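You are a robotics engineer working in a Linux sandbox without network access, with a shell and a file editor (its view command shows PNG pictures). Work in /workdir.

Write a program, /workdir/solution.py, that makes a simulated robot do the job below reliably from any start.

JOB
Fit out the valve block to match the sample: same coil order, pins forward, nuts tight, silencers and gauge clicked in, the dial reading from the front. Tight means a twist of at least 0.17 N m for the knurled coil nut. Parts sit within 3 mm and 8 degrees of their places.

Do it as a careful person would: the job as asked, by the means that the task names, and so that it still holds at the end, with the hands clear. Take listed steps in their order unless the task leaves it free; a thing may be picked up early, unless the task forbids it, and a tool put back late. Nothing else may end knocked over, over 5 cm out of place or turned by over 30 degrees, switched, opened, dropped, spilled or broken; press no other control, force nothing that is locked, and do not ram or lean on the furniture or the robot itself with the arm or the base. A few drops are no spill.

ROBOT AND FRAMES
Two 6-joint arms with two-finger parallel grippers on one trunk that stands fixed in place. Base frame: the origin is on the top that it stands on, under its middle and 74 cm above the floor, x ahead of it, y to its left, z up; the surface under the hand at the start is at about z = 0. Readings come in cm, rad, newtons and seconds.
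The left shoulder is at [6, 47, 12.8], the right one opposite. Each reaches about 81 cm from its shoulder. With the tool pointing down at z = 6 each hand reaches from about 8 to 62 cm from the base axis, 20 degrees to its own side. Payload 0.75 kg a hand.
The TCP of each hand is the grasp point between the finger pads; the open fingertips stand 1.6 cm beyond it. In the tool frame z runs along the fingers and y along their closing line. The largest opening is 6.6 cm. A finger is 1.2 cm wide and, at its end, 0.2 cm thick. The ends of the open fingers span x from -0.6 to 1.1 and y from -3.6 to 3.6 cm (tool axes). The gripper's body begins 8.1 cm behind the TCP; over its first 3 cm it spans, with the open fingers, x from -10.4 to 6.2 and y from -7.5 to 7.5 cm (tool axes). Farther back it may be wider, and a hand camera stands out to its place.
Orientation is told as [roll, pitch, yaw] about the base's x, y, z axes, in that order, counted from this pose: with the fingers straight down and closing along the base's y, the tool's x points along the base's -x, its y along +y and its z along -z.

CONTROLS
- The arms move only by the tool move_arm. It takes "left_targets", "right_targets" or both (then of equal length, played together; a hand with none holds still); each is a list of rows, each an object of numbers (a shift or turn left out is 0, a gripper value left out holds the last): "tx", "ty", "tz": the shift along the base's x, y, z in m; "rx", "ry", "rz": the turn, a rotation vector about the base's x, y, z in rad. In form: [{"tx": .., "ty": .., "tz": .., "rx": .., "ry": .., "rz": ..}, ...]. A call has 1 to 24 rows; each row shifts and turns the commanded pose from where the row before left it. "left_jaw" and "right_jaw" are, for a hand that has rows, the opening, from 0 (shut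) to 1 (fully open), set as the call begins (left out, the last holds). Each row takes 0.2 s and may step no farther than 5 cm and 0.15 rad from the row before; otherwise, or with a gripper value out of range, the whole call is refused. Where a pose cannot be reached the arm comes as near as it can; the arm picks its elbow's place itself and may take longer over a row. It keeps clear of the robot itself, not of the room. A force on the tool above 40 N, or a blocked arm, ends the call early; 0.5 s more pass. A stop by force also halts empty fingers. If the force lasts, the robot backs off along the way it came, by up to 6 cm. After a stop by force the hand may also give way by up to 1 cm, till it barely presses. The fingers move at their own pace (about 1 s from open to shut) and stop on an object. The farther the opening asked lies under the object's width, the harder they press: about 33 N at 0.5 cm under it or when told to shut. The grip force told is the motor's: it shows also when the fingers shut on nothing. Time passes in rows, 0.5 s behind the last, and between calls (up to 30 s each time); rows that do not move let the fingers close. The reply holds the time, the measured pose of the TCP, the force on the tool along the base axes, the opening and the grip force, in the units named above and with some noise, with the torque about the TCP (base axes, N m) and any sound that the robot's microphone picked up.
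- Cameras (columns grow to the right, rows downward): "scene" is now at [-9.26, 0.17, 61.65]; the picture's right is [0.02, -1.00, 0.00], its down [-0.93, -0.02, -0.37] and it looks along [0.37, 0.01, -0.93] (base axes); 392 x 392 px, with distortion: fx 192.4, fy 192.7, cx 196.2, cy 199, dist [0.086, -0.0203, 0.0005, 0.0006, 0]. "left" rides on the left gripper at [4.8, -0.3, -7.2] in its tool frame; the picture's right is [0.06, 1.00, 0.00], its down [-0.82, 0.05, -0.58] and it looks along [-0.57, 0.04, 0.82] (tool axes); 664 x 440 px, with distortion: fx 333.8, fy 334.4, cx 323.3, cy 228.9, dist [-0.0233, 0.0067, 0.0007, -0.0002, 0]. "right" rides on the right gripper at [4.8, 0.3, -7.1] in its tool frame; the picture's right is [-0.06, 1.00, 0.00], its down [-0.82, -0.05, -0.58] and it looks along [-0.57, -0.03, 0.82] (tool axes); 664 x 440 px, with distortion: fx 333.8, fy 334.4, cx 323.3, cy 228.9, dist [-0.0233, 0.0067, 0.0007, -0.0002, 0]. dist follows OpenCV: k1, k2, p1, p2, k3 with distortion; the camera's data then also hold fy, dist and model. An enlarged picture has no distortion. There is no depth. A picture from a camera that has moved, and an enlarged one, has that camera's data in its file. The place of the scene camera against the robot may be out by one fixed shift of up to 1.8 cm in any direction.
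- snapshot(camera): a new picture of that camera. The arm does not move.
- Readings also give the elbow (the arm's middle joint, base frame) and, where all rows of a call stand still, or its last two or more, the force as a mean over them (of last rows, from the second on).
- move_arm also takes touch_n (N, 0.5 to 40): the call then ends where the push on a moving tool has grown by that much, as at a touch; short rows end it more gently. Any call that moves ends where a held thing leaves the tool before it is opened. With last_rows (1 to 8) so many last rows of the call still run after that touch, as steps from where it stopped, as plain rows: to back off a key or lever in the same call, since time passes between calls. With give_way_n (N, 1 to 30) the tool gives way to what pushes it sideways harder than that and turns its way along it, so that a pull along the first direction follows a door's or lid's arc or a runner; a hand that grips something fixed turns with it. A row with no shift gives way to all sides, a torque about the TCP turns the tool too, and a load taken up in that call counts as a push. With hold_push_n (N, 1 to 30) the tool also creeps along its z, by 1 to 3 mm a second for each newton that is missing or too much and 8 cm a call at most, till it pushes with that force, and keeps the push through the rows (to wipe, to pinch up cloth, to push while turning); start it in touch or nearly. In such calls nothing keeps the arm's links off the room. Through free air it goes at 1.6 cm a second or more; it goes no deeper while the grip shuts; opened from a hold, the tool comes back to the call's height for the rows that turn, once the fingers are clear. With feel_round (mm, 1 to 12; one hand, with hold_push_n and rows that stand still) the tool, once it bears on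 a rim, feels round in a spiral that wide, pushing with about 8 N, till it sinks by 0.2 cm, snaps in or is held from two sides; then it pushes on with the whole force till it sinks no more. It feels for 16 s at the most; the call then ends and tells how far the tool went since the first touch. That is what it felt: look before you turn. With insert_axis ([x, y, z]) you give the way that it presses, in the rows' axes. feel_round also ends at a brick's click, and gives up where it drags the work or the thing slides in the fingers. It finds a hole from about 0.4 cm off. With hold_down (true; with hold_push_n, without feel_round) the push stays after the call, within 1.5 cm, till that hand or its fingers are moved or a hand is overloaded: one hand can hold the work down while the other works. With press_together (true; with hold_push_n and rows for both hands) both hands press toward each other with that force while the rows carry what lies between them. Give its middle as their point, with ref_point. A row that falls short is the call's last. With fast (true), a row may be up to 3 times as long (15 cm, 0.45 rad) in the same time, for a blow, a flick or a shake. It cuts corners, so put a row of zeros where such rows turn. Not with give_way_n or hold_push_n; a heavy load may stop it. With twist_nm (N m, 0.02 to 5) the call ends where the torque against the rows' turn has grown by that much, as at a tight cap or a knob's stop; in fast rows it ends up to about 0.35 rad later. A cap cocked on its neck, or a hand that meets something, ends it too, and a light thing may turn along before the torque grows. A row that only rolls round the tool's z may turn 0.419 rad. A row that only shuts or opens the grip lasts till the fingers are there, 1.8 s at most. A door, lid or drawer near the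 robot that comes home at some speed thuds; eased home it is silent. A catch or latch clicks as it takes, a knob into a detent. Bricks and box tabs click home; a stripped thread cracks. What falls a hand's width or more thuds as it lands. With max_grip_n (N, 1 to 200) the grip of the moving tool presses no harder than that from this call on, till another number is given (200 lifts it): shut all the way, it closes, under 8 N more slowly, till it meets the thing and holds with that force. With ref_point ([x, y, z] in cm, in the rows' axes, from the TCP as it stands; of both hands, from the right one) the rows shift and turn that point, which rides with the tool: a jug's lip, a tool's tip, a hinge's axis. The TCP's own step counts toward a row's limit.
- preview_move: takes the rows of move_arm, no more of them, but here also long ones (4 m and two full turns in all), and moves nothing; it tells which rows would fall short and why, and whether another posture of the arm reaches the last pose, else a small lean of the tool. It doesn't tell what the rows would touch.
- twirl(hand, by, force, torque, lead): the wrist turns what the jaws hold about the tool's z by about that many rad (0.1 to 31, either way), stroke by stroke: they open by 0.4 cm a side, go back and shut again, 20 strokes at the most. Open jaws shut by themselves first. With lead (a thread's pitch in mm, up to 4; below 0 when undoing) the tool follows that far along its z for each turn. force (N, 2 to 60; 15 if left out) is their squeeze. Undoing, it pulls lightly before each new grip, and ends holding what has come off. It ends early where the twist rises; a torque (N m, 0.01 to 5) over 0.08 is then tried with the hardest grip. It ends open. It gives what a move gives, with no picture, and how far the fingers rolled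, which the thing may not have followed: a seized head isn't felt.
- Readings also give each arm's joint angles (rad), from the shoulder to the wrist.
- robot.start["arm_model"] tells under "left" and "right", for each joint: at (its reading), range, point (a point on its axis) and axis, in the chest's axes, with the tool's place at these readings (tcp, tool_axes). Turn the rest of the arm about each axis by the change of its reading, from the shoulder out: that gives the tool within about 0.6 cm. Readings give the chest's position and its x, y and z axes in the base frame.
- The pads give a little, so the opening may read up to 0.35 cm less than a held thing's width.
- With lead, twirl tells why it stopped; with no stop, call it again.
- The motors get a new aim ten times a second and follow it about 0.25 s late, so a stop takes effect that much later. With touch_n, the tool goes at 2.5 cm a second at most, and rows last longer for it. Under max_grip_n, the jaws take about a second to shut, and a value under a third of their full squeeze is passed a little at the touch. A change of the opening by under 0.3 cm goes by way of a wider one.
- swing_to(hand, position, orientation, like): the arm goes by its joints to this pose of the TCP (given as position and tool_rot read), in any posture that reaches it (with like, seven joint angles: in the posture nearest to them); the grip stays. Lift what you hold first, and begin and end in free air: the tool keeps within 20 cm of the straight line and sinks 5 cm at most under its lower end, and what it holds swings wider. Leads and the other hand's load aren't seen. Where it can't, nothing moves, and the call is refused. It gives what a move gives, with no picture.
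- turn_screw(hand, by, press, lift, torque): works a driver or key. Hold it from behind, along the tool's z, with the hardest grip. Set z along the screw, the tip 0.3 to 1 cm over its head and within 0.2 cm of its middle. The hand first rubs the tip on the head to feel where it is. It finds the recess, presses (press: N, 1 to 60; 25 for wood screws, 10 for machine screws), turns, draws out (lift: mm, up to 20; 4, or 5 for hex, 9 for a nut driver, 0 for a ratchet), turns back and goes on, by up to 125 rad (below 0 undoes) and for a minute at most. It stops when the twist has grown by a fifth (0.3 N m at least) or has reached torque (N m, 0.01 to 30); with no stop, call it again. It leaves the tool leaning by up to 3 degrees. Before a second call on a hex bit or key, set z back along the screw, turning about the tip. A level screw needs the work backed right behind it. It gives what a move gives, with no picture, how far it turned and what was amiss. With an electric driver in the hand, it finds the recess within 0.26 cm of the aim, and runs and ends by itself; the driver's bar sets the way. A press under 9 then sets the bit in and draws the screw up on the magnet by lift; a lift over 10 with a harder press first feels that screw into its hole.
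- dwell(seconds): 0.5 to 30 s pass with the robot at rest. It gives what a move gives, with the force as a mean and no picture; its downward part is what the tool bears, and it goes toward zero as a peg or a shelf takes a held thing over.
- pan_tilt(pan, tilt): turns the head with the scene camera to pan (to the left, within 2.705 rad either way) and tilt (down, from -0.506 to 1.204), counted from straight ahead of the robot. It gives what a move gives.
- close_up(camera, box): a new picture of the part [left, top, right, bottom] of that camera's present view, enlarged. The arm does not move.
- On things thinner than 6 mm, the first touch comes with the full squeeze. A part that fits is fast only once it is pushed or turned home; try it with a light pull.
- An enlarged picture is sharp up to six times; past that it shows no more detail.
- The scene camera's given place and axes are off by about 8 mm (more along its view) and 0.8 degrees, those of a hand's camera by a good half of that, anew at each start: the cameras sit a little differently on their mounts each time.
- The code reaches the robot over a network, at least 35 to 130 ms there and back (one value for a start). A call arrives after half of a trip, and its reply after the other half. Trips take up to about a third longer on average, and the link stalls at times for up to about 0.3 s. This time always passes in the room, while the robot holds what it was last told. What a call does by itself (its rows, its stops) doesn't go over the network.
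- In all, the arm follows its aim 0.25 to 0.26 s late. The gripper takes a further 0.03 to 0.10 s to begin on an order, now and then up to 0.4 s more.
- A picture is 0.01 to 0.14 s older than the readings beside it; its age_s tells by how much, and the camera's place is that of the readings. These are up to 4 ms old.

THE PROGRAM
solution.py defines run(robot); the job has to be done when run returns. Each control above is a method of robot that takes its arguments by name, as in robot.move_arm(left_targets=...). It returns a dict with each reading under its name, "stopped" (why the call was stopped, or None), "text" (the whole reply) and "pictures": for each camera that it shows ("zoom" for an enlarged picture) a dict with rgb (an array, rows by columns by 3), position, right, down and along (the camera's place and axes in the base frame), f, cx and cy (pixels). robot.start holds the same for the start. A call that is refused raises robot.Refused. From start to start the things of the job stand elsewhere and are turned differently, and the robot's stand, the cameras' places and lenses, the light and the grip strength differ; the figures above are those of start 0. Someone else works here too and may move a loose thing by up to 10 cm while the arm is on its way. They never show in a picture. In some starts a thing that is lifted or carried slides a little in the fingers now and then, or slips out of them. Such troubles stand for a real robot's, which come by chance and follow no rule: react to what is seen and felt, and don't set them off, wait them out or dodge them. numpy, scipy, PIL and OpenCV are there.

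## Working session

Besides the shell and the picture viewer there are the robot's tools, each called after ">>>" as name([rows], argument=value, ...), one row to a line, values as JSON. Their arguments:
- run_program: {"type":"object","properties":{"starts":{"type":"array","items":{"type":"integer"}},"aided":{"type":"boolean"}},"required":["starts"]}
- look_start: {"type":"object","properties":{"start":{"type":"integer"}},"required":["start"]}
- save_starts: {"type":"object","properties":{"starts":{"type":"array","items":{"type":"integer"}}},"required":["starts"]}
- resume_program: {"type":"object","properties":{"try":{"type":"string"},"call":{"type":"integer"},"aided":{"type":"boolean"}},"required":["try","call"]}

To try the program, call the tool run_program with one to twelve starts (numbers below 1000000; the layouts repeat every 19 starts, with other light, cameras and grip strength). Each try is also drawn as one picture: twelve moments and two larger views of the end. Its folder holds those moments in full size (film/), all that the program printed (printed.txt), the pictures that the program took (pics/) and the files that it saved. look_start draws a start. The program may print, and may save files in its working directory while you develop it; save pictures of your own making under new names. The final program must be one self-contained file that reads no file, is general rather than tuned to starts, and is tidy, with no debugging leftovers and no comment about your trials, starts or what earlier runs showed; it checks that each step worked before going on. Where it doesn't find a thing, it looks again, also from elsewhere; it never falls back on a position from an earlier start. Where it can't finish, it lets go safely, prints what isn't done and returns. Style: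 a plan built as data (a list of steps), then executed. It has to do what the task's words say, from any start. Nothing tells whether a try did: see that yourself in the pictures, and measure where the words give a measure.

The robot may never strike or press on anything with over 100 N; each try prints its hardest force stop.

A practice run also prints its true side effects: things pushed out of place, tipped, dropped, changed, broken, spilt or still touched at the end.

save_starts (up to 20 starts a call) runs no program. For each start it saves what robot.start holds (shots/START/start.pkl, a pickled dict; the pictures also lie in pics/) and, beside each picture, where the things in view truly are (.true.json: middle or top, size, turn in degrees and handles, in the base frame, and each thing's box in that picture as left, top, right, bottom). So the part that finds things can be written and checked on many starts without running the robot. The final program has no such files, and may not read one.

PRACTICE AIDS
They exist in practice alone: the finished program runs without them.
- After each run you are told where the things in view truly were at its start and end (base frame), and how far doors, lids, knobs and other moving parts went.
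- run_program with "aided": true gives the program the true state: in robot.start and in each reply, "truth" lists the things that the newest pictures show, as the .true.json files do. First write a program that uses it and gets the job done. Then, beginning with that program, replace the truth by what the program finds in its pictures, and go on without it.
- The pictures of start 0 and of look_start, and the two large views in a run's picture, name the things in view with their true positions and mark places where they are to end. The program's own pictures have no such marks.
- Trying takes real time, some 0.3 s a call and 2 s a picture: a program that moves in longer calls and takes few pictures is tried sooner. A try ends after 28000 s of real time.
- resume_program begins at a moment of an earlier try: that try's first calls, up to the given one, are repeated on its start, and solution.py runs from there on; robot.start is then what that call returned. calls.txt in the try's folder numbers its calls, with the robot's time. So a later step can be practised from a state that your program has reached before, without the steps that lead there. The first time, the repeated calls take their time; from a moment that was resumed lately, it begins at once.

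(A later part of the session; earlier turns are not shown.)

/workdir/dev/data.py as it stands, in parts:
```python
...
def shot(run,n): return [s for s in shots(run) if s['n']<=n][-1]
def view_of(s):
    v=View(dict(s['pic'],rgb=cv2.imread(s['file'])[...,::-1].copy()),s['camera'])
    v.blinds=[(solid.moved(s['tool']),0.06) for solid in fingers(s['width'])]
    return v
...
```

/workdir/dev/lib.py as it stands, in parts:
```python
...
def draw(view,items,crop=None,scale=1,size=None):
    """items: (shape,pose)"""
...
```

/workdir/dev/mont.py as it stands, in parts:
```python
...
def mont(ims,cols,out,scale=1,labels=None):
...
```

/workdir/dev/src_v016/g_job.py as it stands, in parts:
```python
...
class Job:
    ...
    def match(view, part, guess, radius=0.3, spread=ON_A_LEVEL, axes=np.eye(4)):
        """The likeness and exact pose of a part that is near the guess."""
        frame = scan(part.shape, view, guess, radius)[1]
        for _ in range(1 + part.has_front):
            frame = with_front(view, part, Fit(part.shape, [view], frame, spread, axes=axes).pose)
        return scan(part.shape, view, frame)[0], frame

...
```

>>> run_program(starts=[0,4,13,15,17,18], aided=true)

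```text
start 0: the program ran to its end; ended at 604 s after 370 calls; force stops 0; side effects: none; picture: runs/018_start0/film.png
truly, at the start (base frame, cm): green valve coil middle [16.2, 23.6, 2.3], turned -46.0 degrees; orange valve coil middle [19.1, 19.5, 2.3], turned -60.0 degrees; blue valve coil middle [13.1, 27.9, 2.3], turned -50.0 degrees; knurled coil nut middle [8.2, 24.4, 1.5], turned -54.0 degrees; knurled coil nut middle [11.2, 20.2, 1.5], turned -54.0 degrees; knurled coil nut middle [12.4, 15.7, 1.5], turned 4.0 degrees; silencer middle [26.7, -20.9, 3.2], turned -106.0 degrees; silencer middle [25.5, -25.2, 3.2], turned -106.0 degrees; pressure gauge middle [23.9, -31.0, 2.7], turned -106.0 degrees; kit board middle [24.6, -26.5, 1.1], turned -106.0 degrees; kit board middle [13.7, 21.9, 0.4], turned -54.0 degrees; green parts bin middle [55.5, -33.0, 3.8], turned -88.0 degrees
truly, at the end (base frame, cm): green valve coil middle [36.3, 25.8, 1.1], turned -47.0 degrees; orange valve coil middle [7.5, 9.0, 1.1], turned -79.0 degrees; blue valve coil middle [23.6, -2.2, 3.9], turned -73.0 degrees; knurled coil nut middle [11.8, 9.9, 0.7], turned -61.0 degrees; knurled coil nut middle [46.1, 36.0, 0.7], turned 19.0 degrees; knurled coil nut middle [24.6, -2.2, 6.1], turned 4.0 degrees; silencer middle [15.9, -4.2, 0.8], turned -148.0 degrees; pressure gauge middle [24.7, -15.7, 2.0], turned -153.0 degrees; kit board middle [24.7, -26.5, 1.1], turned -106.0 degrees; green parts bin middle [55.5, -33.0, 3.8], turned -88.0 degrees; kit board middle [13.7, 21.9, 0.4], turned -54.0 degrees
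DROP left coil on [25.31  7.51 16.32] heard: thud
DROP middle coil on [26.35  3.51 16.83] heard: thud, thud
T the coil is not as it should be
DROP left nut on [15.61 11.93 17.68] 
DROP middle nut on [21.54  2.05 17.78] heard: thud
DROP right nut on [24.48 -2.63 14.7 ] 
DROP left silencer in [26.72 -9.07 16.77] 
DROP right silencer in [ 25.87 -18.75  14.48] heard: thud
DROP gauge in [ 26.07 -20.52  16.34] 
THING {'name': 'green valve coil', 'centre': [36.3, 25.8, 1.1], 'size': [2.2, 4.2, 3.0], 'yaw': -47.0, 'tilt': 90, 'foot_top_z': [0.0, 2.2]}
  LOOK 312
  LOOK 315
THING {'name': 'orange valve coil', 'centre': [7.5, 9.0, 1.1], 'size': [2.2, 4.2, 3.0], 'yaw': -79.0, 'tilt': 90, 'foot_top_z': [0.0, 2.2]}
  LOOK 318
  LOOK 323
THING {'name': 'blue valve coil', 'centre': [23.6, -2.2, 3.9], 'size': [2.2, 4.2, 3.0], 'yaw': -73.0, 'tilt': 0, 'foot_top_z': [2.4, 5.4]}
  LOOK 328
  LOOK 331
THING {'name': 'knurled coil nut', 'centre': [11.8, 9.9, 0.7], 'size': [2.4, 2.4, 1.4], 'yaw': -61.0, 'tilt': 0, 'foot_top_z': [0.0, 1.4]}
  LOOK 336
  LOOK 339
THING {'name': 'knurled coil nut', 'centre': [46.1, 36.0, 0.7], 'size': [2.4, 2.4, 1.4], 'yaw': 19.0, 'tilt': 0, 'foot_top_z': [0.0, 1.4]}
  LOOK 342
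  LOOK 345
THING {'name': 'knurled coil nut', 'centre': [24.6, -2.2, 6.1], 'size': [2.4, 2.4, 1.4], 'yaw': 4.0, 'tilt': 0, 'foot_top_z': [5.4, 6.8]}
  LOOK 349
  LOOK 352
THING {'name': 'silencer', 'centre': [15.9, -4.2, 0.8], 'size': [1.6, 1.6, 4.9], 'yaw': -148.0, 'tilt': 90, 'foot_top_z': [-0.1, 1.7]}
  LOOK 355
  LOOK 358
THING {'name': 'silencer', 'centre': [41.1, -25.2, 0.8], 'size': [1.6, 1.6, 4.9], 'yaw': -68.0, 'tilt': 90, 'foot_top_z': [-0.1, 1.8]}
  LOOK 361
  LOOK 364
THING {'name': 'pressure gauge', 'centre': [24.7, -15.7, 2.0], 'size': [4.0, 4.0, 4.0], 'yaw': -153.0, 'tilt': 81, 'foot_top_z': [-1.0, 4.9]}
  LOOK 367
  LOOK 370
calls 370 real 849 cpu 113

start 4: the program ran to its end; ended at 564 s after 363 calls; force stops 0; side effects: none; picture: runs/018_start4/film.png
truly, at the start (base frame, cm): green valve coil middle [20.1, 18.7, 2.3], turned -108.0 degrees; orange valve coil middle [19.6, 11.5, 2.3], turned 33.0 degrees; blue valve coil middle [22.4, 23.4, 2.3], turned -112.0 degrees; knurled coil nut middle [17.0, 26.1, 1.5], turned -116.0 degrees; knurled coil nut middle [14.8, 21.4, 1.5], turned -116.0 degrees; knurled coil nut middle [12.5, 16.7, 1.5], turned -116.0 degrees; silencer middle [32.3, -14.4, 3.2], turned -77.0 degrees; silencer middle [33.4, -18.7, 3.2], turned -77.0 degrees; pressure gauge middle [34.7, -24.6, 2.7], turned -77.0 degrees; kit board middle [33.2, -20.3, 1.1], turned -77.0 degrees; kit board middle [17.5, 20.1, 0.4], turned -116.0 degrees; green parts bin middle [60.5, -28.0, 3.8], turned -88.0 degrees
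truly, at the end (base frame, cm): green valve coil middle [20.2, 19.8, 2.9], turned -127.0 degrees; orange valve coil middle [21.1, 11.8, 2.3], turned 64.0 degrees; blue valve coil middle [29.8, 8.0, 3.9], turned 16.0 degrees; knurled coil nut middle [19.7, 25.1, 2.0], turned -55.0 degrees; knurled coil nut middle [16.0, 19.2, 1.5], turned -107.0 degrees; knurled coil nut middle [29.3, -2.0, 3.1], turned -68.0 degrees; silencer middle [27.8, 0.3, 3.7], turned -154.0 degrees; silencer middle [32.9, -16.5, 4.7], turned -62.0 degrees; pressure gauge middle [9.3, -19.4, 2.0], turned -154.0 degrees; kit board middle [33.3, -20.6, 1.1], turned -77.0 degrees; kit board middle [17.5, 20.1, 0.4], turned -116.0 degrees
DROP left coil on [29.72  9.48 15.07] 
DROP middle coil on [21.01  9.88 14.86] 
T the coil is not as it should be
DROP left nut on [18.69 24.29 15.64] heard: thud
DROP middle nut on [16.16 19.22 15.14] heard: thud
DROP right nut on [29.05 -2.05 14.79] heard: thud
DROP left silencer in [31.68 -3.96 15.78] 
DROP right silencer in [ 32.58 -16.47  14.92] heard: thud
DROP gauge in [31.53 -5.12 15.35] 
THING {'name': 'green valve coil', 'centre': [20.2, 19.8, 2.9], 'size': [2.2, 4.2, 3.0], 'yaw': -127.0, 'tilt': 90, 'foot_top_z': [0.8, 5.0]}
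  LOOK 308
  LOOK 311
THING {'name': 'orange valve coil', 'centre': [21.1, 11.8, 2.3], 'size': [2.2, 4.2, 3.0], 'yaw': 64.0, 'tilt': 153, 'foot_top_z': [0.0, 4.6]}
  LOOK 314
  LOOK 317
THING {'name': 'blue valve coil', 'centre': [29.8, 8.0, 3.9], 'size': [2.2, 4.2, 3.0], 'yaw': 16.0, 'tilt': 0, 'foot_top_z': [2.4, 5.4]}
  LOOK 320
  LOOK 323
THING {'name': 'knurled coil nut', 'centre': [19.7, 25.1, 2.0], 'size': [2.4, 2.4, 1.4], 'yaw': -55.0, 'tilt': 90, 'foot_top_z': [0.4, 3.6]}
  LOOK 326
  LOOK 329
THING {'name': 'knurled coil nut', 'centre': [16.0, 19.2, 1.5], 'size': [2.4, 2.4, 1.4], 'yaw': -107.0, 'tilt': 0, 'foot_top_z': [0.8, 2.2]}
  LOOK 332
  LOOK 335
THING {'name': 'knurled coil nut', 'centre': [29.3, -2.0, 3.1], 'size': [2.4, 2.4, 1.4], 'yaw': -68.0, 'tilt': 0, 'foot_top_z': [2.4, 3.8]}
  LOOK 339
  LOOK 342
THING {'name': 'silencer', 'centre': [27.8, 0.3, 3.7], 'size': [1.6, 1.6, 4.9], 'yaw': -154.0, 'tilt': 108, 'foot_top_z': [2.0, 5.4]}
  LOOK 347
  LOOK 351
THING {'name': 'silencer', 'centre': [32.9, -16.5, 4.7], 'size': [1.6, 1.6, 4.9], 'yaw': -62.0, 'tilt': 0, 'foot_top_z': [2.2, 7.1]}
  LOOK 354
  LOOK 357
THING {'name': 'pressure gauge', 'centre': [9.3, -19.4, 2.0], 'size': [4.0, 4.0, 4.0], 'yaw': -154.0, 'tilt': 90, 'foot_top_z': [-0.7, 4.7]}
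  LOOK 360
  LOOK 363
calls 363 real 806 cpu 111

start 13: the program ran to its end; ended at 440 s after 263 calls; force stops 0; side effects: none; picture: runs/018_start13/film.png
truly, at the start (base frame, cm): green valve coil middle [27.2, 20.5, 2.3], turned -65.0 degrees; orange valve coil middle [28.7, 15.6, 2.3], turned -79.0 degrees; blue valve coil middle [25.6, 25.5, 2.3], turned -69.0 degrees; knurled coil nut middle [19.9, 23.7, 1.5], turned -73.0 degrees; knurled coil nut middle [21.4, 18.7, 1.5], turned -73.0 degrees; knurled coil nut middle [23.0, 13.8, 1.5], turned -73.0 degrees; silencer middle [29.0, -20.1, 2.5], turned 132.0 degrees; silencer middle [8.1, -18.7, 3.2], turned -57.0 degrees; pressure gauge middle [13.0, -28.8, 2.0], turned -177.0 degrees; kit board middle [24.3, 19.6, 0.4], turned -73.0 degrees; kit board middle [8.5, -20.3, 1.1], turned -57.0 degrees; green parts bin middle [50.5, -38.0, 3.8], turned -88.0 degrees
truly, at the end (base frame, cm): green valve coil middle [26.5, 4.2, 1.5], turned -82.0 degrees; orange valve coil middle [19.0, -7.5, 3.9], turned -88.0 degrees; blue valve coil middle [6.4, -6.2, 1.5], turned -85.0 degrees; knurled coil nut middle [6.2, 2.3, 0.7], turned 112.0 degrees; knurled coil nut middle [16.5, -3.0, 3.1], turned -76.0 degrees; silencer middle [29.0, -20.1, 2.5], turned 132.0 degrees; silencer middle [8.1, -18.7, 3.2], turned -57.0 degrees; pressure gauge middle [13.0, -28.8, 2.0], turned -177.0 degrees; kit board middle [8.5, -20.3, 1.1], turned -57.0 degrees; kit board middle [23.7, 20.7, 0.4], turned -73.0 degrees; green parts bin middle [50.5, -38.0, 3.8], turned -88.0 degrees
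se is out of reach
Traceback (most recent call last):
  File "solution.py", line 1516, in _run
    move=job.fetch(step); arm=move.arm
  File "solution.py", line 1250, in fetch
    self.set_down(move.goal)
    ~~~~~~~~~~~~~^^^^^^^^^^^
  File "solution.py", line 1233, in set_down
    self.let_go(arm)
    ~~~~~~~~~~~^^^^^
  File "solution.py", line 1239, in let_go
    self.bench.rise(arm)
    ~~~~~~~~~~~~~~~^^^^^
  File "solution.py", line 817, in rise
    arm.glide(shift(z=height - arm.tool[2, 3]) @ arm.tool, 2.0)
    ~~~~~~~~~^^^^^^^^^^^^^^^^^^^^^^^^^^^^^^^^^^^^^^^^^^^^^^^^^^
  File "solution.py", line 1481, in _g
    _gl(s,target,pace,free,**k)
    ~~~^^^^^^^^^^^^^^^^^^^^^^^^
  File "solution.py", line 747, in glide
    path.append(self.joints_for(frame, path[-1]))
                ~~~~~~~~~~~~~~~^^^^^^^^^^^^^^^^^
  File "solution.py", line 633, in joints_for
    return self.chain.solve(inverse(self.stand(self.errors)) @ target, seed) - self.errors[:6]
           ~~~~~~~~~~~~~~~~^^^^^^^^^^^^^^^^^^^^^^^^^^^^^^^^^^^^^^^^^^^^^^^^^
  File "solution.py", line 583, in solve
    raise Trouble("a pose is out of reach")
<run_path>.Trouble: a pose is out of reach

During handling of the above exception, another exception occurred:

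Traceback (most recent call last):
  File "solution.py", line 1506, in run
    try: _run(_L)
         ~~~~^^^^
  File "solution.py", line 1522, in _run
    print('T',t); job.recover()
                  ~~~~~~~~~~~^^
  File "solution.py", line 1451, in g
    try: r=f(*a,**k)
           ~^^^^^^^^
  File "solution.py", line 1266, in recover
    self.let_go(arm)
    ~~~~~~~~~~~^^^^^
  File "solution.py", line 1239, in let_go
    self.bench.rise(arm)
    ~~~~~~~~~~~~~~~^^^^^
  File "solution.py", line 817, in rise
    arm.glide(shift(z=height - arm.tool[2, 3]) @ arm.tool, 2.0)
    ~~~~~~~~~^^^^^^^^^^^^^^^^^^^^^^^^^^^^^^^^^^^^^^^^^^^^^^^^^^
  File "solution.py", line 1481, in _g
    _gl(s,target,pace,free,**k)
    ~~~^^^^^^^^^^^^^^^^^^^^^^^^
  File "solution.py", line 747, in glide
    path.append(self.joints_for(frame, path[-1]))
                ~~~~~~~~~~~~~~~^^^^^^^^^^^^^^^^^
  File "solution.py", line 633, in joints_for
    return self.chain.solve(inverse(self.stand(self.errors)) @ target, seed) - self.errors[:6]
           ~~~~~~~~~~~~~~~~^^^^^^^^^^^^^^^^^^^^^^^^^^^^^^^^^^^^^^^^^^^^^^^^^
  File "solution.py", line 583, in solve
    raise Trouble("a pose is out of reach")
<run_path>.Trouble: a pose is out of reach
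calls 263 real 674 cpu 100

start 15: the program ran to its end; ended at 660 s after 404 calls; force stops 0; side effects: none; picture: runs/018_start15/film.png
truly, at the start (base frame, cm): green valve coil middle [27.4, 20.1, 2.3], turned -56.0 degrees; orange valve coil middle [29.6, 15.6, 2.3], turned -70.0 degrees; blue valve coil middle [25.1, 24.8, 2.3], turned -60.0 degrees; knurled coil nut middle [19.7, 22.2, 1.5], turned -64.0 degrees; knurled coil nut middle [22.0, 17.5, 1.5], turned -64.0 degrees; knurled coil nut middle [24.3, 12.9, 1.5], turned -64.0 degrees; silencer middle [16.8, -18.1, 3.2], turned -79.0 degrees; silencer middle [17.7, -22.5, 3.2], turned -79.0 degrees; pressure gauge middle [18.9, -28.4, 2.7], turned -79.0 degrees; kit board middle [24.7, 18.9, 0.4], turned -64.0 degrees; kit board middle [17.5, -24.0, 1.1], turned -79.0 degrees; green parts bin middle [60.5, -33.0, 3.8], turned -88.0 degrees
truly, at the end (base frame, cm): green valve coil middle [38.3, 16.3, 1.5], turned -14.0 degrees; orange valve coil middle [13.1, 6.1, 1.5], turned -76.0 degrees; blue valve coil middle [7.1, 16.6, 1.1], turned -98.0 degrees; knurled coil nut middle [22.6, 3.8, 0.7], turned 155.0 degrees; knurled coil nut middle [21.2, 8.7, 1.2], turned 26.0 degrees; silencer middle [22.1, -5.4, 2.5], turned -89.0 degrees; silencer middle [28.5, -16.5, 0.8], turned -108.0 degrees; pressure gauge middle [27.6, -26.8, 2.0], turned -129.0 degrees; kit board middle [17.5, -24.0, 1.1], turned -78.0 degrees; green parts bin middle [60.5, -33.0, 3.8], turned -88.0 degrees; kit board middle [24.7, 18.9, 0.4], turned -64.0 degrees
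DROP left coil on [32.47  7.54 15.71] heard: thud, thud
DROP middle coil on [29.58 -1.   14.59] 
DROP right coil on [30.81 -3.84 14.48] heard: thud
DROP left nut on [27.79  8.69 16.14] heard: thud
DROP middle nut on [29.38 -1.17 14.64] heard: thud
DROP right nut on [28.97 -1.89 14.55] heard: thud
DROP left silencer in [21.91 -5.56 16.78] heard: thud
DROP right silencer in [ 20.54 -18.04  15.28] heard: thud
DROP gauge in [ 20.13 -25.96  15.4 ] heard: thud
THING {'name': 'green valve coil', 'centre': [38.3, 16.3, 1.5], 'size': [2.2, 4.2, 3.0], 'yaw': -14.0, 'tilt': 0, 'foot_top_z': [0.0, 3.0]}
  LOOK 346
  LOOK 349
THING {'name': 'orange valve coil', 'centre': [13.1, 6.1, 1.5], 'size': [2.2, 4.2, 3.0], 'yaw': -76.0, 'tilt': 180, 'foot_top_z': [0.0, 3.0]}
  LOOK 352
  LOOK 356
THING {'name': 'blue valve coil', 'centre': [7.1, 16.6, 1.1], 'size': [2.2, 4.2, 3.0], 'yaw': -98.0, 'tilt': 90, 'foot_top_z': [0.0, 2.2]}
  LOOK 360
  LOOK 364
THING {'name': 'knurled coil nut', 'centre': [22.6, 3.8, 0.7], 'size': [2.4, 2.4, 1.4], 'yaw': 155.0, 'tilt': 180, 'foot_top_z': [0.0, 1.4]}
  LOOK 367
  LOOK 370
THING {'name': 'knurled coil nut', 'centre': [37.2, -2.7, 1.2], 'size': [2.4, 2.4, 1.4], 'yaw': -106.0, 'tilt': 90, 'foot_top_z': [-0.3, 2.6]}
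  LOOK 374
  LOOK 377
THING {'name': 'knurled coil nut', 'centre': [21.2, 8.7, 1.2], 'size': [2.4, 2.4, 1.4], 'yaw': 26.0, 'tilt': 90, 'foot_top_z': [-0.3, 2.7]}
  LOOK 382
  LOOK 385
THING {'name': 'silencer', 'centre': [22.1, -5.4, 2.5], 'size': [1.6, 1.6, 4.9], 'yaw': -89.0, 'tilt': 0, 'foot_top_z': [0.0, 4.9]}
  LOOK 389
  LOOK 392
THING {'name': 'silencer', 'centre': [28.5, -16.5, 0.8], 'size': [1.6, 1.6, 4.9], 'yaw': -108.0, 'tilt': 90, 'foot_top_z': [-0.2, 1.8]}
  LOOK 395
  LOOK 398
THING {'name': 'pressure gauge', 'centre': [27.6, -26.8, 2.0], 'size': [4.0, 4.0, 4.0], 'yaw': -129.0, 'tilt': 180, 'foot_top_z': [0.0, 4.0]}
  LOOK 401
  LOOK 404
calls 404 real 899 cpu 98

start 17: the program ran to its end; ended at 575 s after 365 calls; force stops 1, the hardest at 45 N; side effects: none; picture: runs/018_start17/film.png
truly, at the start (base frame, cm): green valve coil middle [17.0, 14.8, 2.3], turned -98.0 degrees; orange valve coil middle [15.0, 10.0, 2.3], turned 22.0 degrees; blue valve coil middle [18.5, 19.8, 2.3], turned -102.0 degrees; knurled coil nut middle [12.7, 21.5, 1.5], turned -106.0 degrees; knurled coil nut middle [11.3, 16.6, 1.5], turned -106.0 degrees; knurled coil nut middle [9.8, 11.6, 1.5], turned -106.0 degrees; silencer middle [15.9, -18.5, 2.5], turned 38.0 degrees; silencer middle [36.2, -17.6, 3.2], turned -120.0 degrees; pressure gauge middle [33.3, -22.8, 2.7], turned -120.0 degrees; kit board middle [35.0, -18.7, 1.1], turned -120.0 degrees; kit board middle [14.2, 15.7, 0.4], turned -106.0 degrees; green parts bin middle [55.5, -33.0, 3.8], turned -88.0 degrees
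truly, at the end (base frame, cm): green valve coil middle [18.2, 13.0, 2.3], turned -97.0 degrees; orange valve coil middle [18.2, 6.6, 2.3], turned -4.0 degrees; blue valve coil middle [24.0, -1.1, 3.9], turned -90.0 degrees; knurled coil nut middle [21.9, 0.6, 3.1], turned -94.0 degrees; knurled coil nut middle [13.0, 14.5, 1.5], turned -93.0 degrees; knurled coil nut middle [14.9, 3.3, 0.7], turned 10.0 degrees; silencer middle [18.6, -9.3, 2.5], turned 49.0 degrees; silencer middle [34.1, -15.8, 4.7], turned -118.0 degrees; pressure gauge middle [31.0, -15.2, 2.3], turned 100.0 degrees; kit board middle [35.1, -18.6, 1.1], turned -120.0 degrees; green parts bin middle [55.5, -33.0, 3.8], turned -88.0 degrees; kit board middle [14.2, 15.7, 0.4], turned -106.0 degrees
DROP left coil on [18.98 12.71 14.8 ] heard: thud
DROP middle coil on [18.54  7.55 14.39] heard: thud
DROP right coil on [24.31 -2.   14.78] heard: thud
DROP left nut on [17.34  5.75 15.25] heard: thud
DROP middle nut on [12.5  14.21 15.56] heard: thud
T the right arm was stopped: stopped in row 5 (right hand): the force on the tool passed its limit at 45 N (the readings are from after the stop); the commanded pose is now the measured one
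DROP left silencer in [18.56 -9.57 16.31] heard: thud
DROP right silencer in [ 33.86 -15.79  14.4 ] 
DROP gauge in [ 32.43 -20.24  14.74] heard: thud
THING {'name': 'green valve coil', 'centre': [18.2, 13.0, 2.3], 'size': [2.2, 4.2, 3.0], 'yaw': -97.0, 'tilt': 0, 'foot_top_z': [0.8, 3.8]}
  LOOK 311
  LOOK 314
THING {'name': 'orange valve coil', 'centre': [18.2, 6.6, 2.3], 'size': [2.2, 4.2, 3.0], 'yaw': -4.0, 'tilt': 0, 'foot_top_z': [0.8, 3.8]}
  LOOK 317
  LOOK 320
THING {'name': 'blue valve coil', 'centre': [24.0, -1.1, 3.9], 'size': [2.2, 4.2, 3.0], 'yaw': -90.0, 'tilt': 0, 'foot_top_z': [2.4, 5.4]}
  LOOK 324
  LOOK 327
THING {'name': 'knurled coil nut', 'centre': [21.9, 0.6, 3.1], 'size': [2.4, 2.4, 1.4], 'yaw': -94.0, 'tilt': 0, 'foot_top_z': [2.4, 3.8]}
  LOOK 331
  LOOK 334
THING {'name': 'knurled coil nut', 'centre': [13.0, 14.5, 1.5], 'size': [2.4, 2.4, 1.4], 'yaw': -93.0, 'tilt': 0, 'foot_top_z': [0.8, 2.2]}
  LOOK 337
  LOOK 340
THING {'name': 'knurled coil nut', 'centre': [14.9, 3.3, 0.7], 'size': [2.4, 2.4, 1.4], 'yaw': 10.0, 'tilt': 180, 'foot_top_z': [0.0, 1.4]}
  LOOK 343
  LOOK 346
THING {'name': 'silencer', 'centre': [18.6, -9.3, 2.5], 'size': [1.6, 1.6, 4.9], 'yaw': 49.0, 'tilt': 0, 'foot_top_z': [0.0, 4.9]}
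  LOOK 350
  LOOK 353
THING {'name': 'silencer', 'centre': [34.1, -15.8, 4.7], 'size': [1.6, 1.6, 4.9], 'yaw': -118.0, 'tilt': 0, 'foot_top_z': [2.2, 7.1]}
  LOOK 356
  LOOK 359
THING {'name': 'pressure gauge', 'centre': [31.0, -15.2, 2.3], 'size': [4.0, 4.0, 4.0], 'yaw': 100.0, 'tilt': 100, 'foot_top_z': [-0.2, 4.8]}
  LOOK 362
  LOOK 365
calls 365 real 842 cpu 117

start 18: the program ran to its end; ended at 626 s after 369 calls; force stops 0; side effects: vb nut0 on the floor; vb coil0 was dropped, not set down; vb coil1 was dropped, not set down; vb coil2 was dropped, not set down; picture: runs/018_start18/film.png
truly, at the start (base frame, cm): green valve coil middle [21.5, 26.6, 2.3], turned -62.0 degrees; orange valve coil middle [23.2, 21.9, 2.3], turned -76.0 degrees; blue valve coil middle [19.8, 31.5, 2.3], turned -66.0 degrees; knurled coil nut middle [14.1, 29.6, 1.5], turned -70.0 degrees; knurled coil nut middle [15.8, 24.7, 1.5], turned -70.0 degrees; knurled coil nut middle [17.6, 19.8, 1.5], turned -70.0 degrees; silencer middle [28.7, -21.7, 3.2], turned -111.0 degrees; silencer middle [27.1, -25.9, 3.2], turned -111.0 degrees; pressure gauge middle [12.7, -30.6, 2.0], turned -37.0 degrees; kit board middle [18.7, 25.7, 0.4], turned -70.0 degrees; kit board middle [26.1, -27.1, 1.1], turned -111.0 degrees; green parts bin middle [45.5, -33.0, 3.8], turned -88.0 degrees
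truly, at the end (base frame, cm): green valve coil middle [21.2, 25.9, 2.3], turned -64.0 degrees; orange valve coil middle [14.9, 12.0, 1.1], turned -21.0 degrees; blue valve coil middle [6.7, -21.2, 1.1], turned 143.0 degrees; knurled coil nut middle [18.6, 10.9, 0.7], turned -89.0 degrees; knurled coil nut middle [-8.1, 15.0, 0.7], turned -88.0 degrees; silencer middle [25.1, -10.4, 2.5], turned -98.0 degrees; silencer middle [32.0, -27.4, 1.7], turned -153.0 degrees; pressure gauge middle [12.4, -18.3, 2.0], turned 29.0 degrees; kit board middle [26.1, -27.1, 1.1], turned -111.0 degrees; kit board middle [18.7, 25.7, 0.4], turned -70.0 degrees; green parts bin middle [45.5, -33.0, 3.8], turned -88.0 degrees; green parts bin middle [45.5, 76.0, 3.8], turned -87.0 degrees
DROP left coil on [22.68 24.44 15.3 ] heard: thud
DROP middle coil on [23.69  8.8  16.11] heard: thud
DROP right coil on [15.91 -3.69 14.64] 
DROP left nut on [18.29 17.54 15.16] heard: thud
DROP middle nut on [18.54 11.06 17.19] 
DROP right nut on [17.58 -6.02 14.68] 
DROP left silencer in [ 25.18 -10.36  15.47] heard: thud
DROP right silencer in [ 26.11 -23.46  14.48] heard: thud
DROP gauge in [ 13.95 -21.    17.18] heard: thud
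THING {'name': 'green valve coil', 'centre': [21.2, 25.9, 2.3], 'size': [2.2, 4.2, 3.0], 'yaw': -64.0, 'tilt': 0, 'foot_top_z': [0.8, 3.8]}
  LOOK 317
  LOOK 320
THING {'name': 'orange valve coil', 'centre': [14.9, 12.0, 1.1], 'size': [2.2, 4.2, 3.0], 'yaw': -21.0, 'tilt': 90, 'foot_top_z': [0.0, 2.2]}
  LOOK 323
  LOOK 326
THING {'name': 'blue valve coil', 'centre': [6.7, -21.2, 1.1], 'size': [2.2, 4.2, 3.0], 'yaw': 143.0, 'tilt': 90, 'foot_top_z': [0.0, 2.2]}
  LOOK 330
  LOOK 333
THING {'name': 'knurled coil nut', 'centre': [1.4, 0.1, -72.8], 'size': [2.4, 2.4, 1.4], 'yaw': 68.0, 'tilt': 90, 'foot_top_z': [-74.4, -71.2]}
THING {'name': 'knurled coil nut', 'centre': [18.6, 10.9, 0.7], 'size': [2.4, 2.4, 1.4], 'yaw': -89.0, 'tilt': 0, 'foot_top_z': [0.0, 1.4]}
  LOOK 337
  LOOK 340
THING {'name': 'knurled coil nut', 'centre': [-8.1, 15.0, 0.7], 'size': [2.4, 2.4, 1.4], 'yaw': -88.0, 'tilt': 180, 'foot_top_z': [0.0, 1.4]}
  LOOK 344
  LOOK 348
THING {'name': 'silencer', 'centre': [25.1, -10.4, 2.5], 'size': [1.6, 1.6, 4.9], 'yaw': -98.0, 'tilt': 0, 'foot_top_z': [0.0, 4.9]}
  LOOK 353
  LOOK 356
THING {'name': 'silencer', 'centre': [32.0, -27.4, 1.7], 'size': [1.6, 1.6, 4.9], 'yaw': -153.0, 'tilt': 119, 'foot_top_z': [-0.4, 3.9]}
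  LOOK 359
  LOOK 362
THING {'name': 'pressure gauge', 'centre': [12.4, -18.3, 2.0], 'size': [4.0, 4.0, 4.0], 'yaw': 29.0, 'tilt': 90, 'foot_top_z': [-0.1, 4.1]}
  LOOK 366
  LOOK 369
calls 369 real 842 cpu 94
```

```bash
cd /workdir && tail -22 runs/018_start13/trace.txt | cut -c1-220; echo; grep -B9 "TEXT.*limit" runs/018_start17/trace.txt | cut -c1-220; python - <<'EOF'
import sys,re,ast; sys.path.insert(0,'dev')
from data import *
items=[]
for st in (0,4,15,17,18):
    run=f'018_start{st}'; t=None
    for l in open(f'runs/{run}/printed.txt'):
        if l.startswith('THING'): t=ast.literal_eval(l[6:])
        m=re.match(r'\s+LOOK (\d+)',l)
        if m: items.append((shot(run,int(m.group(1))),t))
pickle.dump(items,open('dev/tumbled.pkl','wb'))
for key,out in (('coil','v/a.png'),('nut gauge','v/b.png')):
    ims=[];lab=[]
    for i,(s,t) in enumerate(items):
        if any(k in t['name'] for k in key.split()) and (t['tilt']>5 or i%7==0):
            v=view_of(s); ims.append(draw(v,[],(np.array(t['centre']),3.2),size=230)); lab.append(f"{i} t{t['tilt']}")
    mont(ims,7,out,1,lab)
EOF
```

```text
203   sight (left, nut) -> [21.05 18.62 0.78 -0.25 -0.07 4.04]
211     load like 0.50 swung 0.52 held [-0.04 -0.01 -2.01 0.3 0.14 66.76] change [-0.03 -0.01 -0.01 0.31 -0.07 0.12]
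211     aim [-0. -0.01 0.01 -0. 0.08 0.04]
213       push to z 4.32 off [ 0. -0.54 2.52] F [-2.5 6.1 29.1] w 2.23
214    TEXT move_arm ["left hand out of reach, approached as far as the arm can: row 1 (row 1: the arm can't take that pose from this posture; short by 0.0 cm and 0.07 rad)"]
217   sight TROUBLE the nut is not as it should be
217 PRINT T the nut is not as it should be
217 recover () cpu 81
229   survey coi(20,-7) nut(23,14) coi(5,-6) gau(13,-29) coi(26,4) sil(8,-19) sil(28,-20) nut(6,2)
232   inspect (nut, [22.59 13.62 0.5 0. 0. 0. ]) -> (, [22.54 13.69 1.02 -0.31 -1.01 2.8 ])
232   survey nut(23,14) coi(20,-7) coi(5,-6) gau(13,-29) coi(26,4) sil(8,-19) sil(28,-20) nut(6,2)
233   next_move (nut, [22.54 13.69 1.02 -0.31 -1.01 2.8 ]) -> (left, [ -0. 0. 1.9 -0. -0. -67.5], [16.63 -5. 2.4 0. 0. 0.04])
237   sight (left, nut) -> [22.58 13.67 0.82 -0.36 -0.08 2.8 ]
239   sight (left, nut) -> [22.61 13.6 0.75 -1.41 -0.19 2.8 ]
241   sight (left, nut) -> [22.55 13.67 0.81 -0.12 0.04 2.8 ]
257     load like 0.27 swung 0.60 held [ -1.2 -0.01 -1.9 -6.58 -10. 67.66] change [ 1.17 -0.01 -0.08 -0.25 -11.39 -0.19]
257     aim [-0. 0. 0.03 0.14 -0.09 0.08]
259       push to z 3.96 off [-0.44 0.91 0.2 ] F [-1.8 5.1 14.5] w 2.02
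261 PRINT T a pose is out of reach
261 recover () cpu 100
263   recover TROUBLE a pose is out of reach
263 PRINT calls 263 real 674 cpu 100

208   sight (left, nut) -> [13.08 21.45 0.79 -0.79 -1.32 -4.49]
210   sight (left, nut) -> [13.05 21.46 0.81 -0.58 -0.81 -4.49]
218     load like 0.41 swung 0.41 held [ 0.09 0.02 -1.92 0.18 -0.31 67.48] change [ 0. 0.02 0. -0.33 0.19 -0.22]
218     aim [ 0. 0.01 0. -0.09 -0.02 -0.09]
220       push to z 4.22 off [0.01 0.01 0.06] F [ 0.3 -1.2 8. ] w 2.27
224   sight (left, nut) -> [22.12 -0.03 2.49 -0.26 1.33 -0.63]
226   next_move (nut, [22.12 -0.03 2.49 -0.26 1.33 -0.63]) -> (right, [-0. -0. 1.9 0. -0. 45. ], [28.48 -8.42 8.2 0. 0. 21.87])
230   sight (right, nut) -> [22.14 -0.03 2.43 -0.23 -0.58 -0.63]
232   sight (right, nut) -> [22.15 0.19 2.34 0.72 -1.29 -0.63]
233    TEXT move_arm ['stopped in row 5 (right hand): the force on the tool passed its limit at 45 N (the readings are from after the stop); the commanded pose is now the measured one']
```

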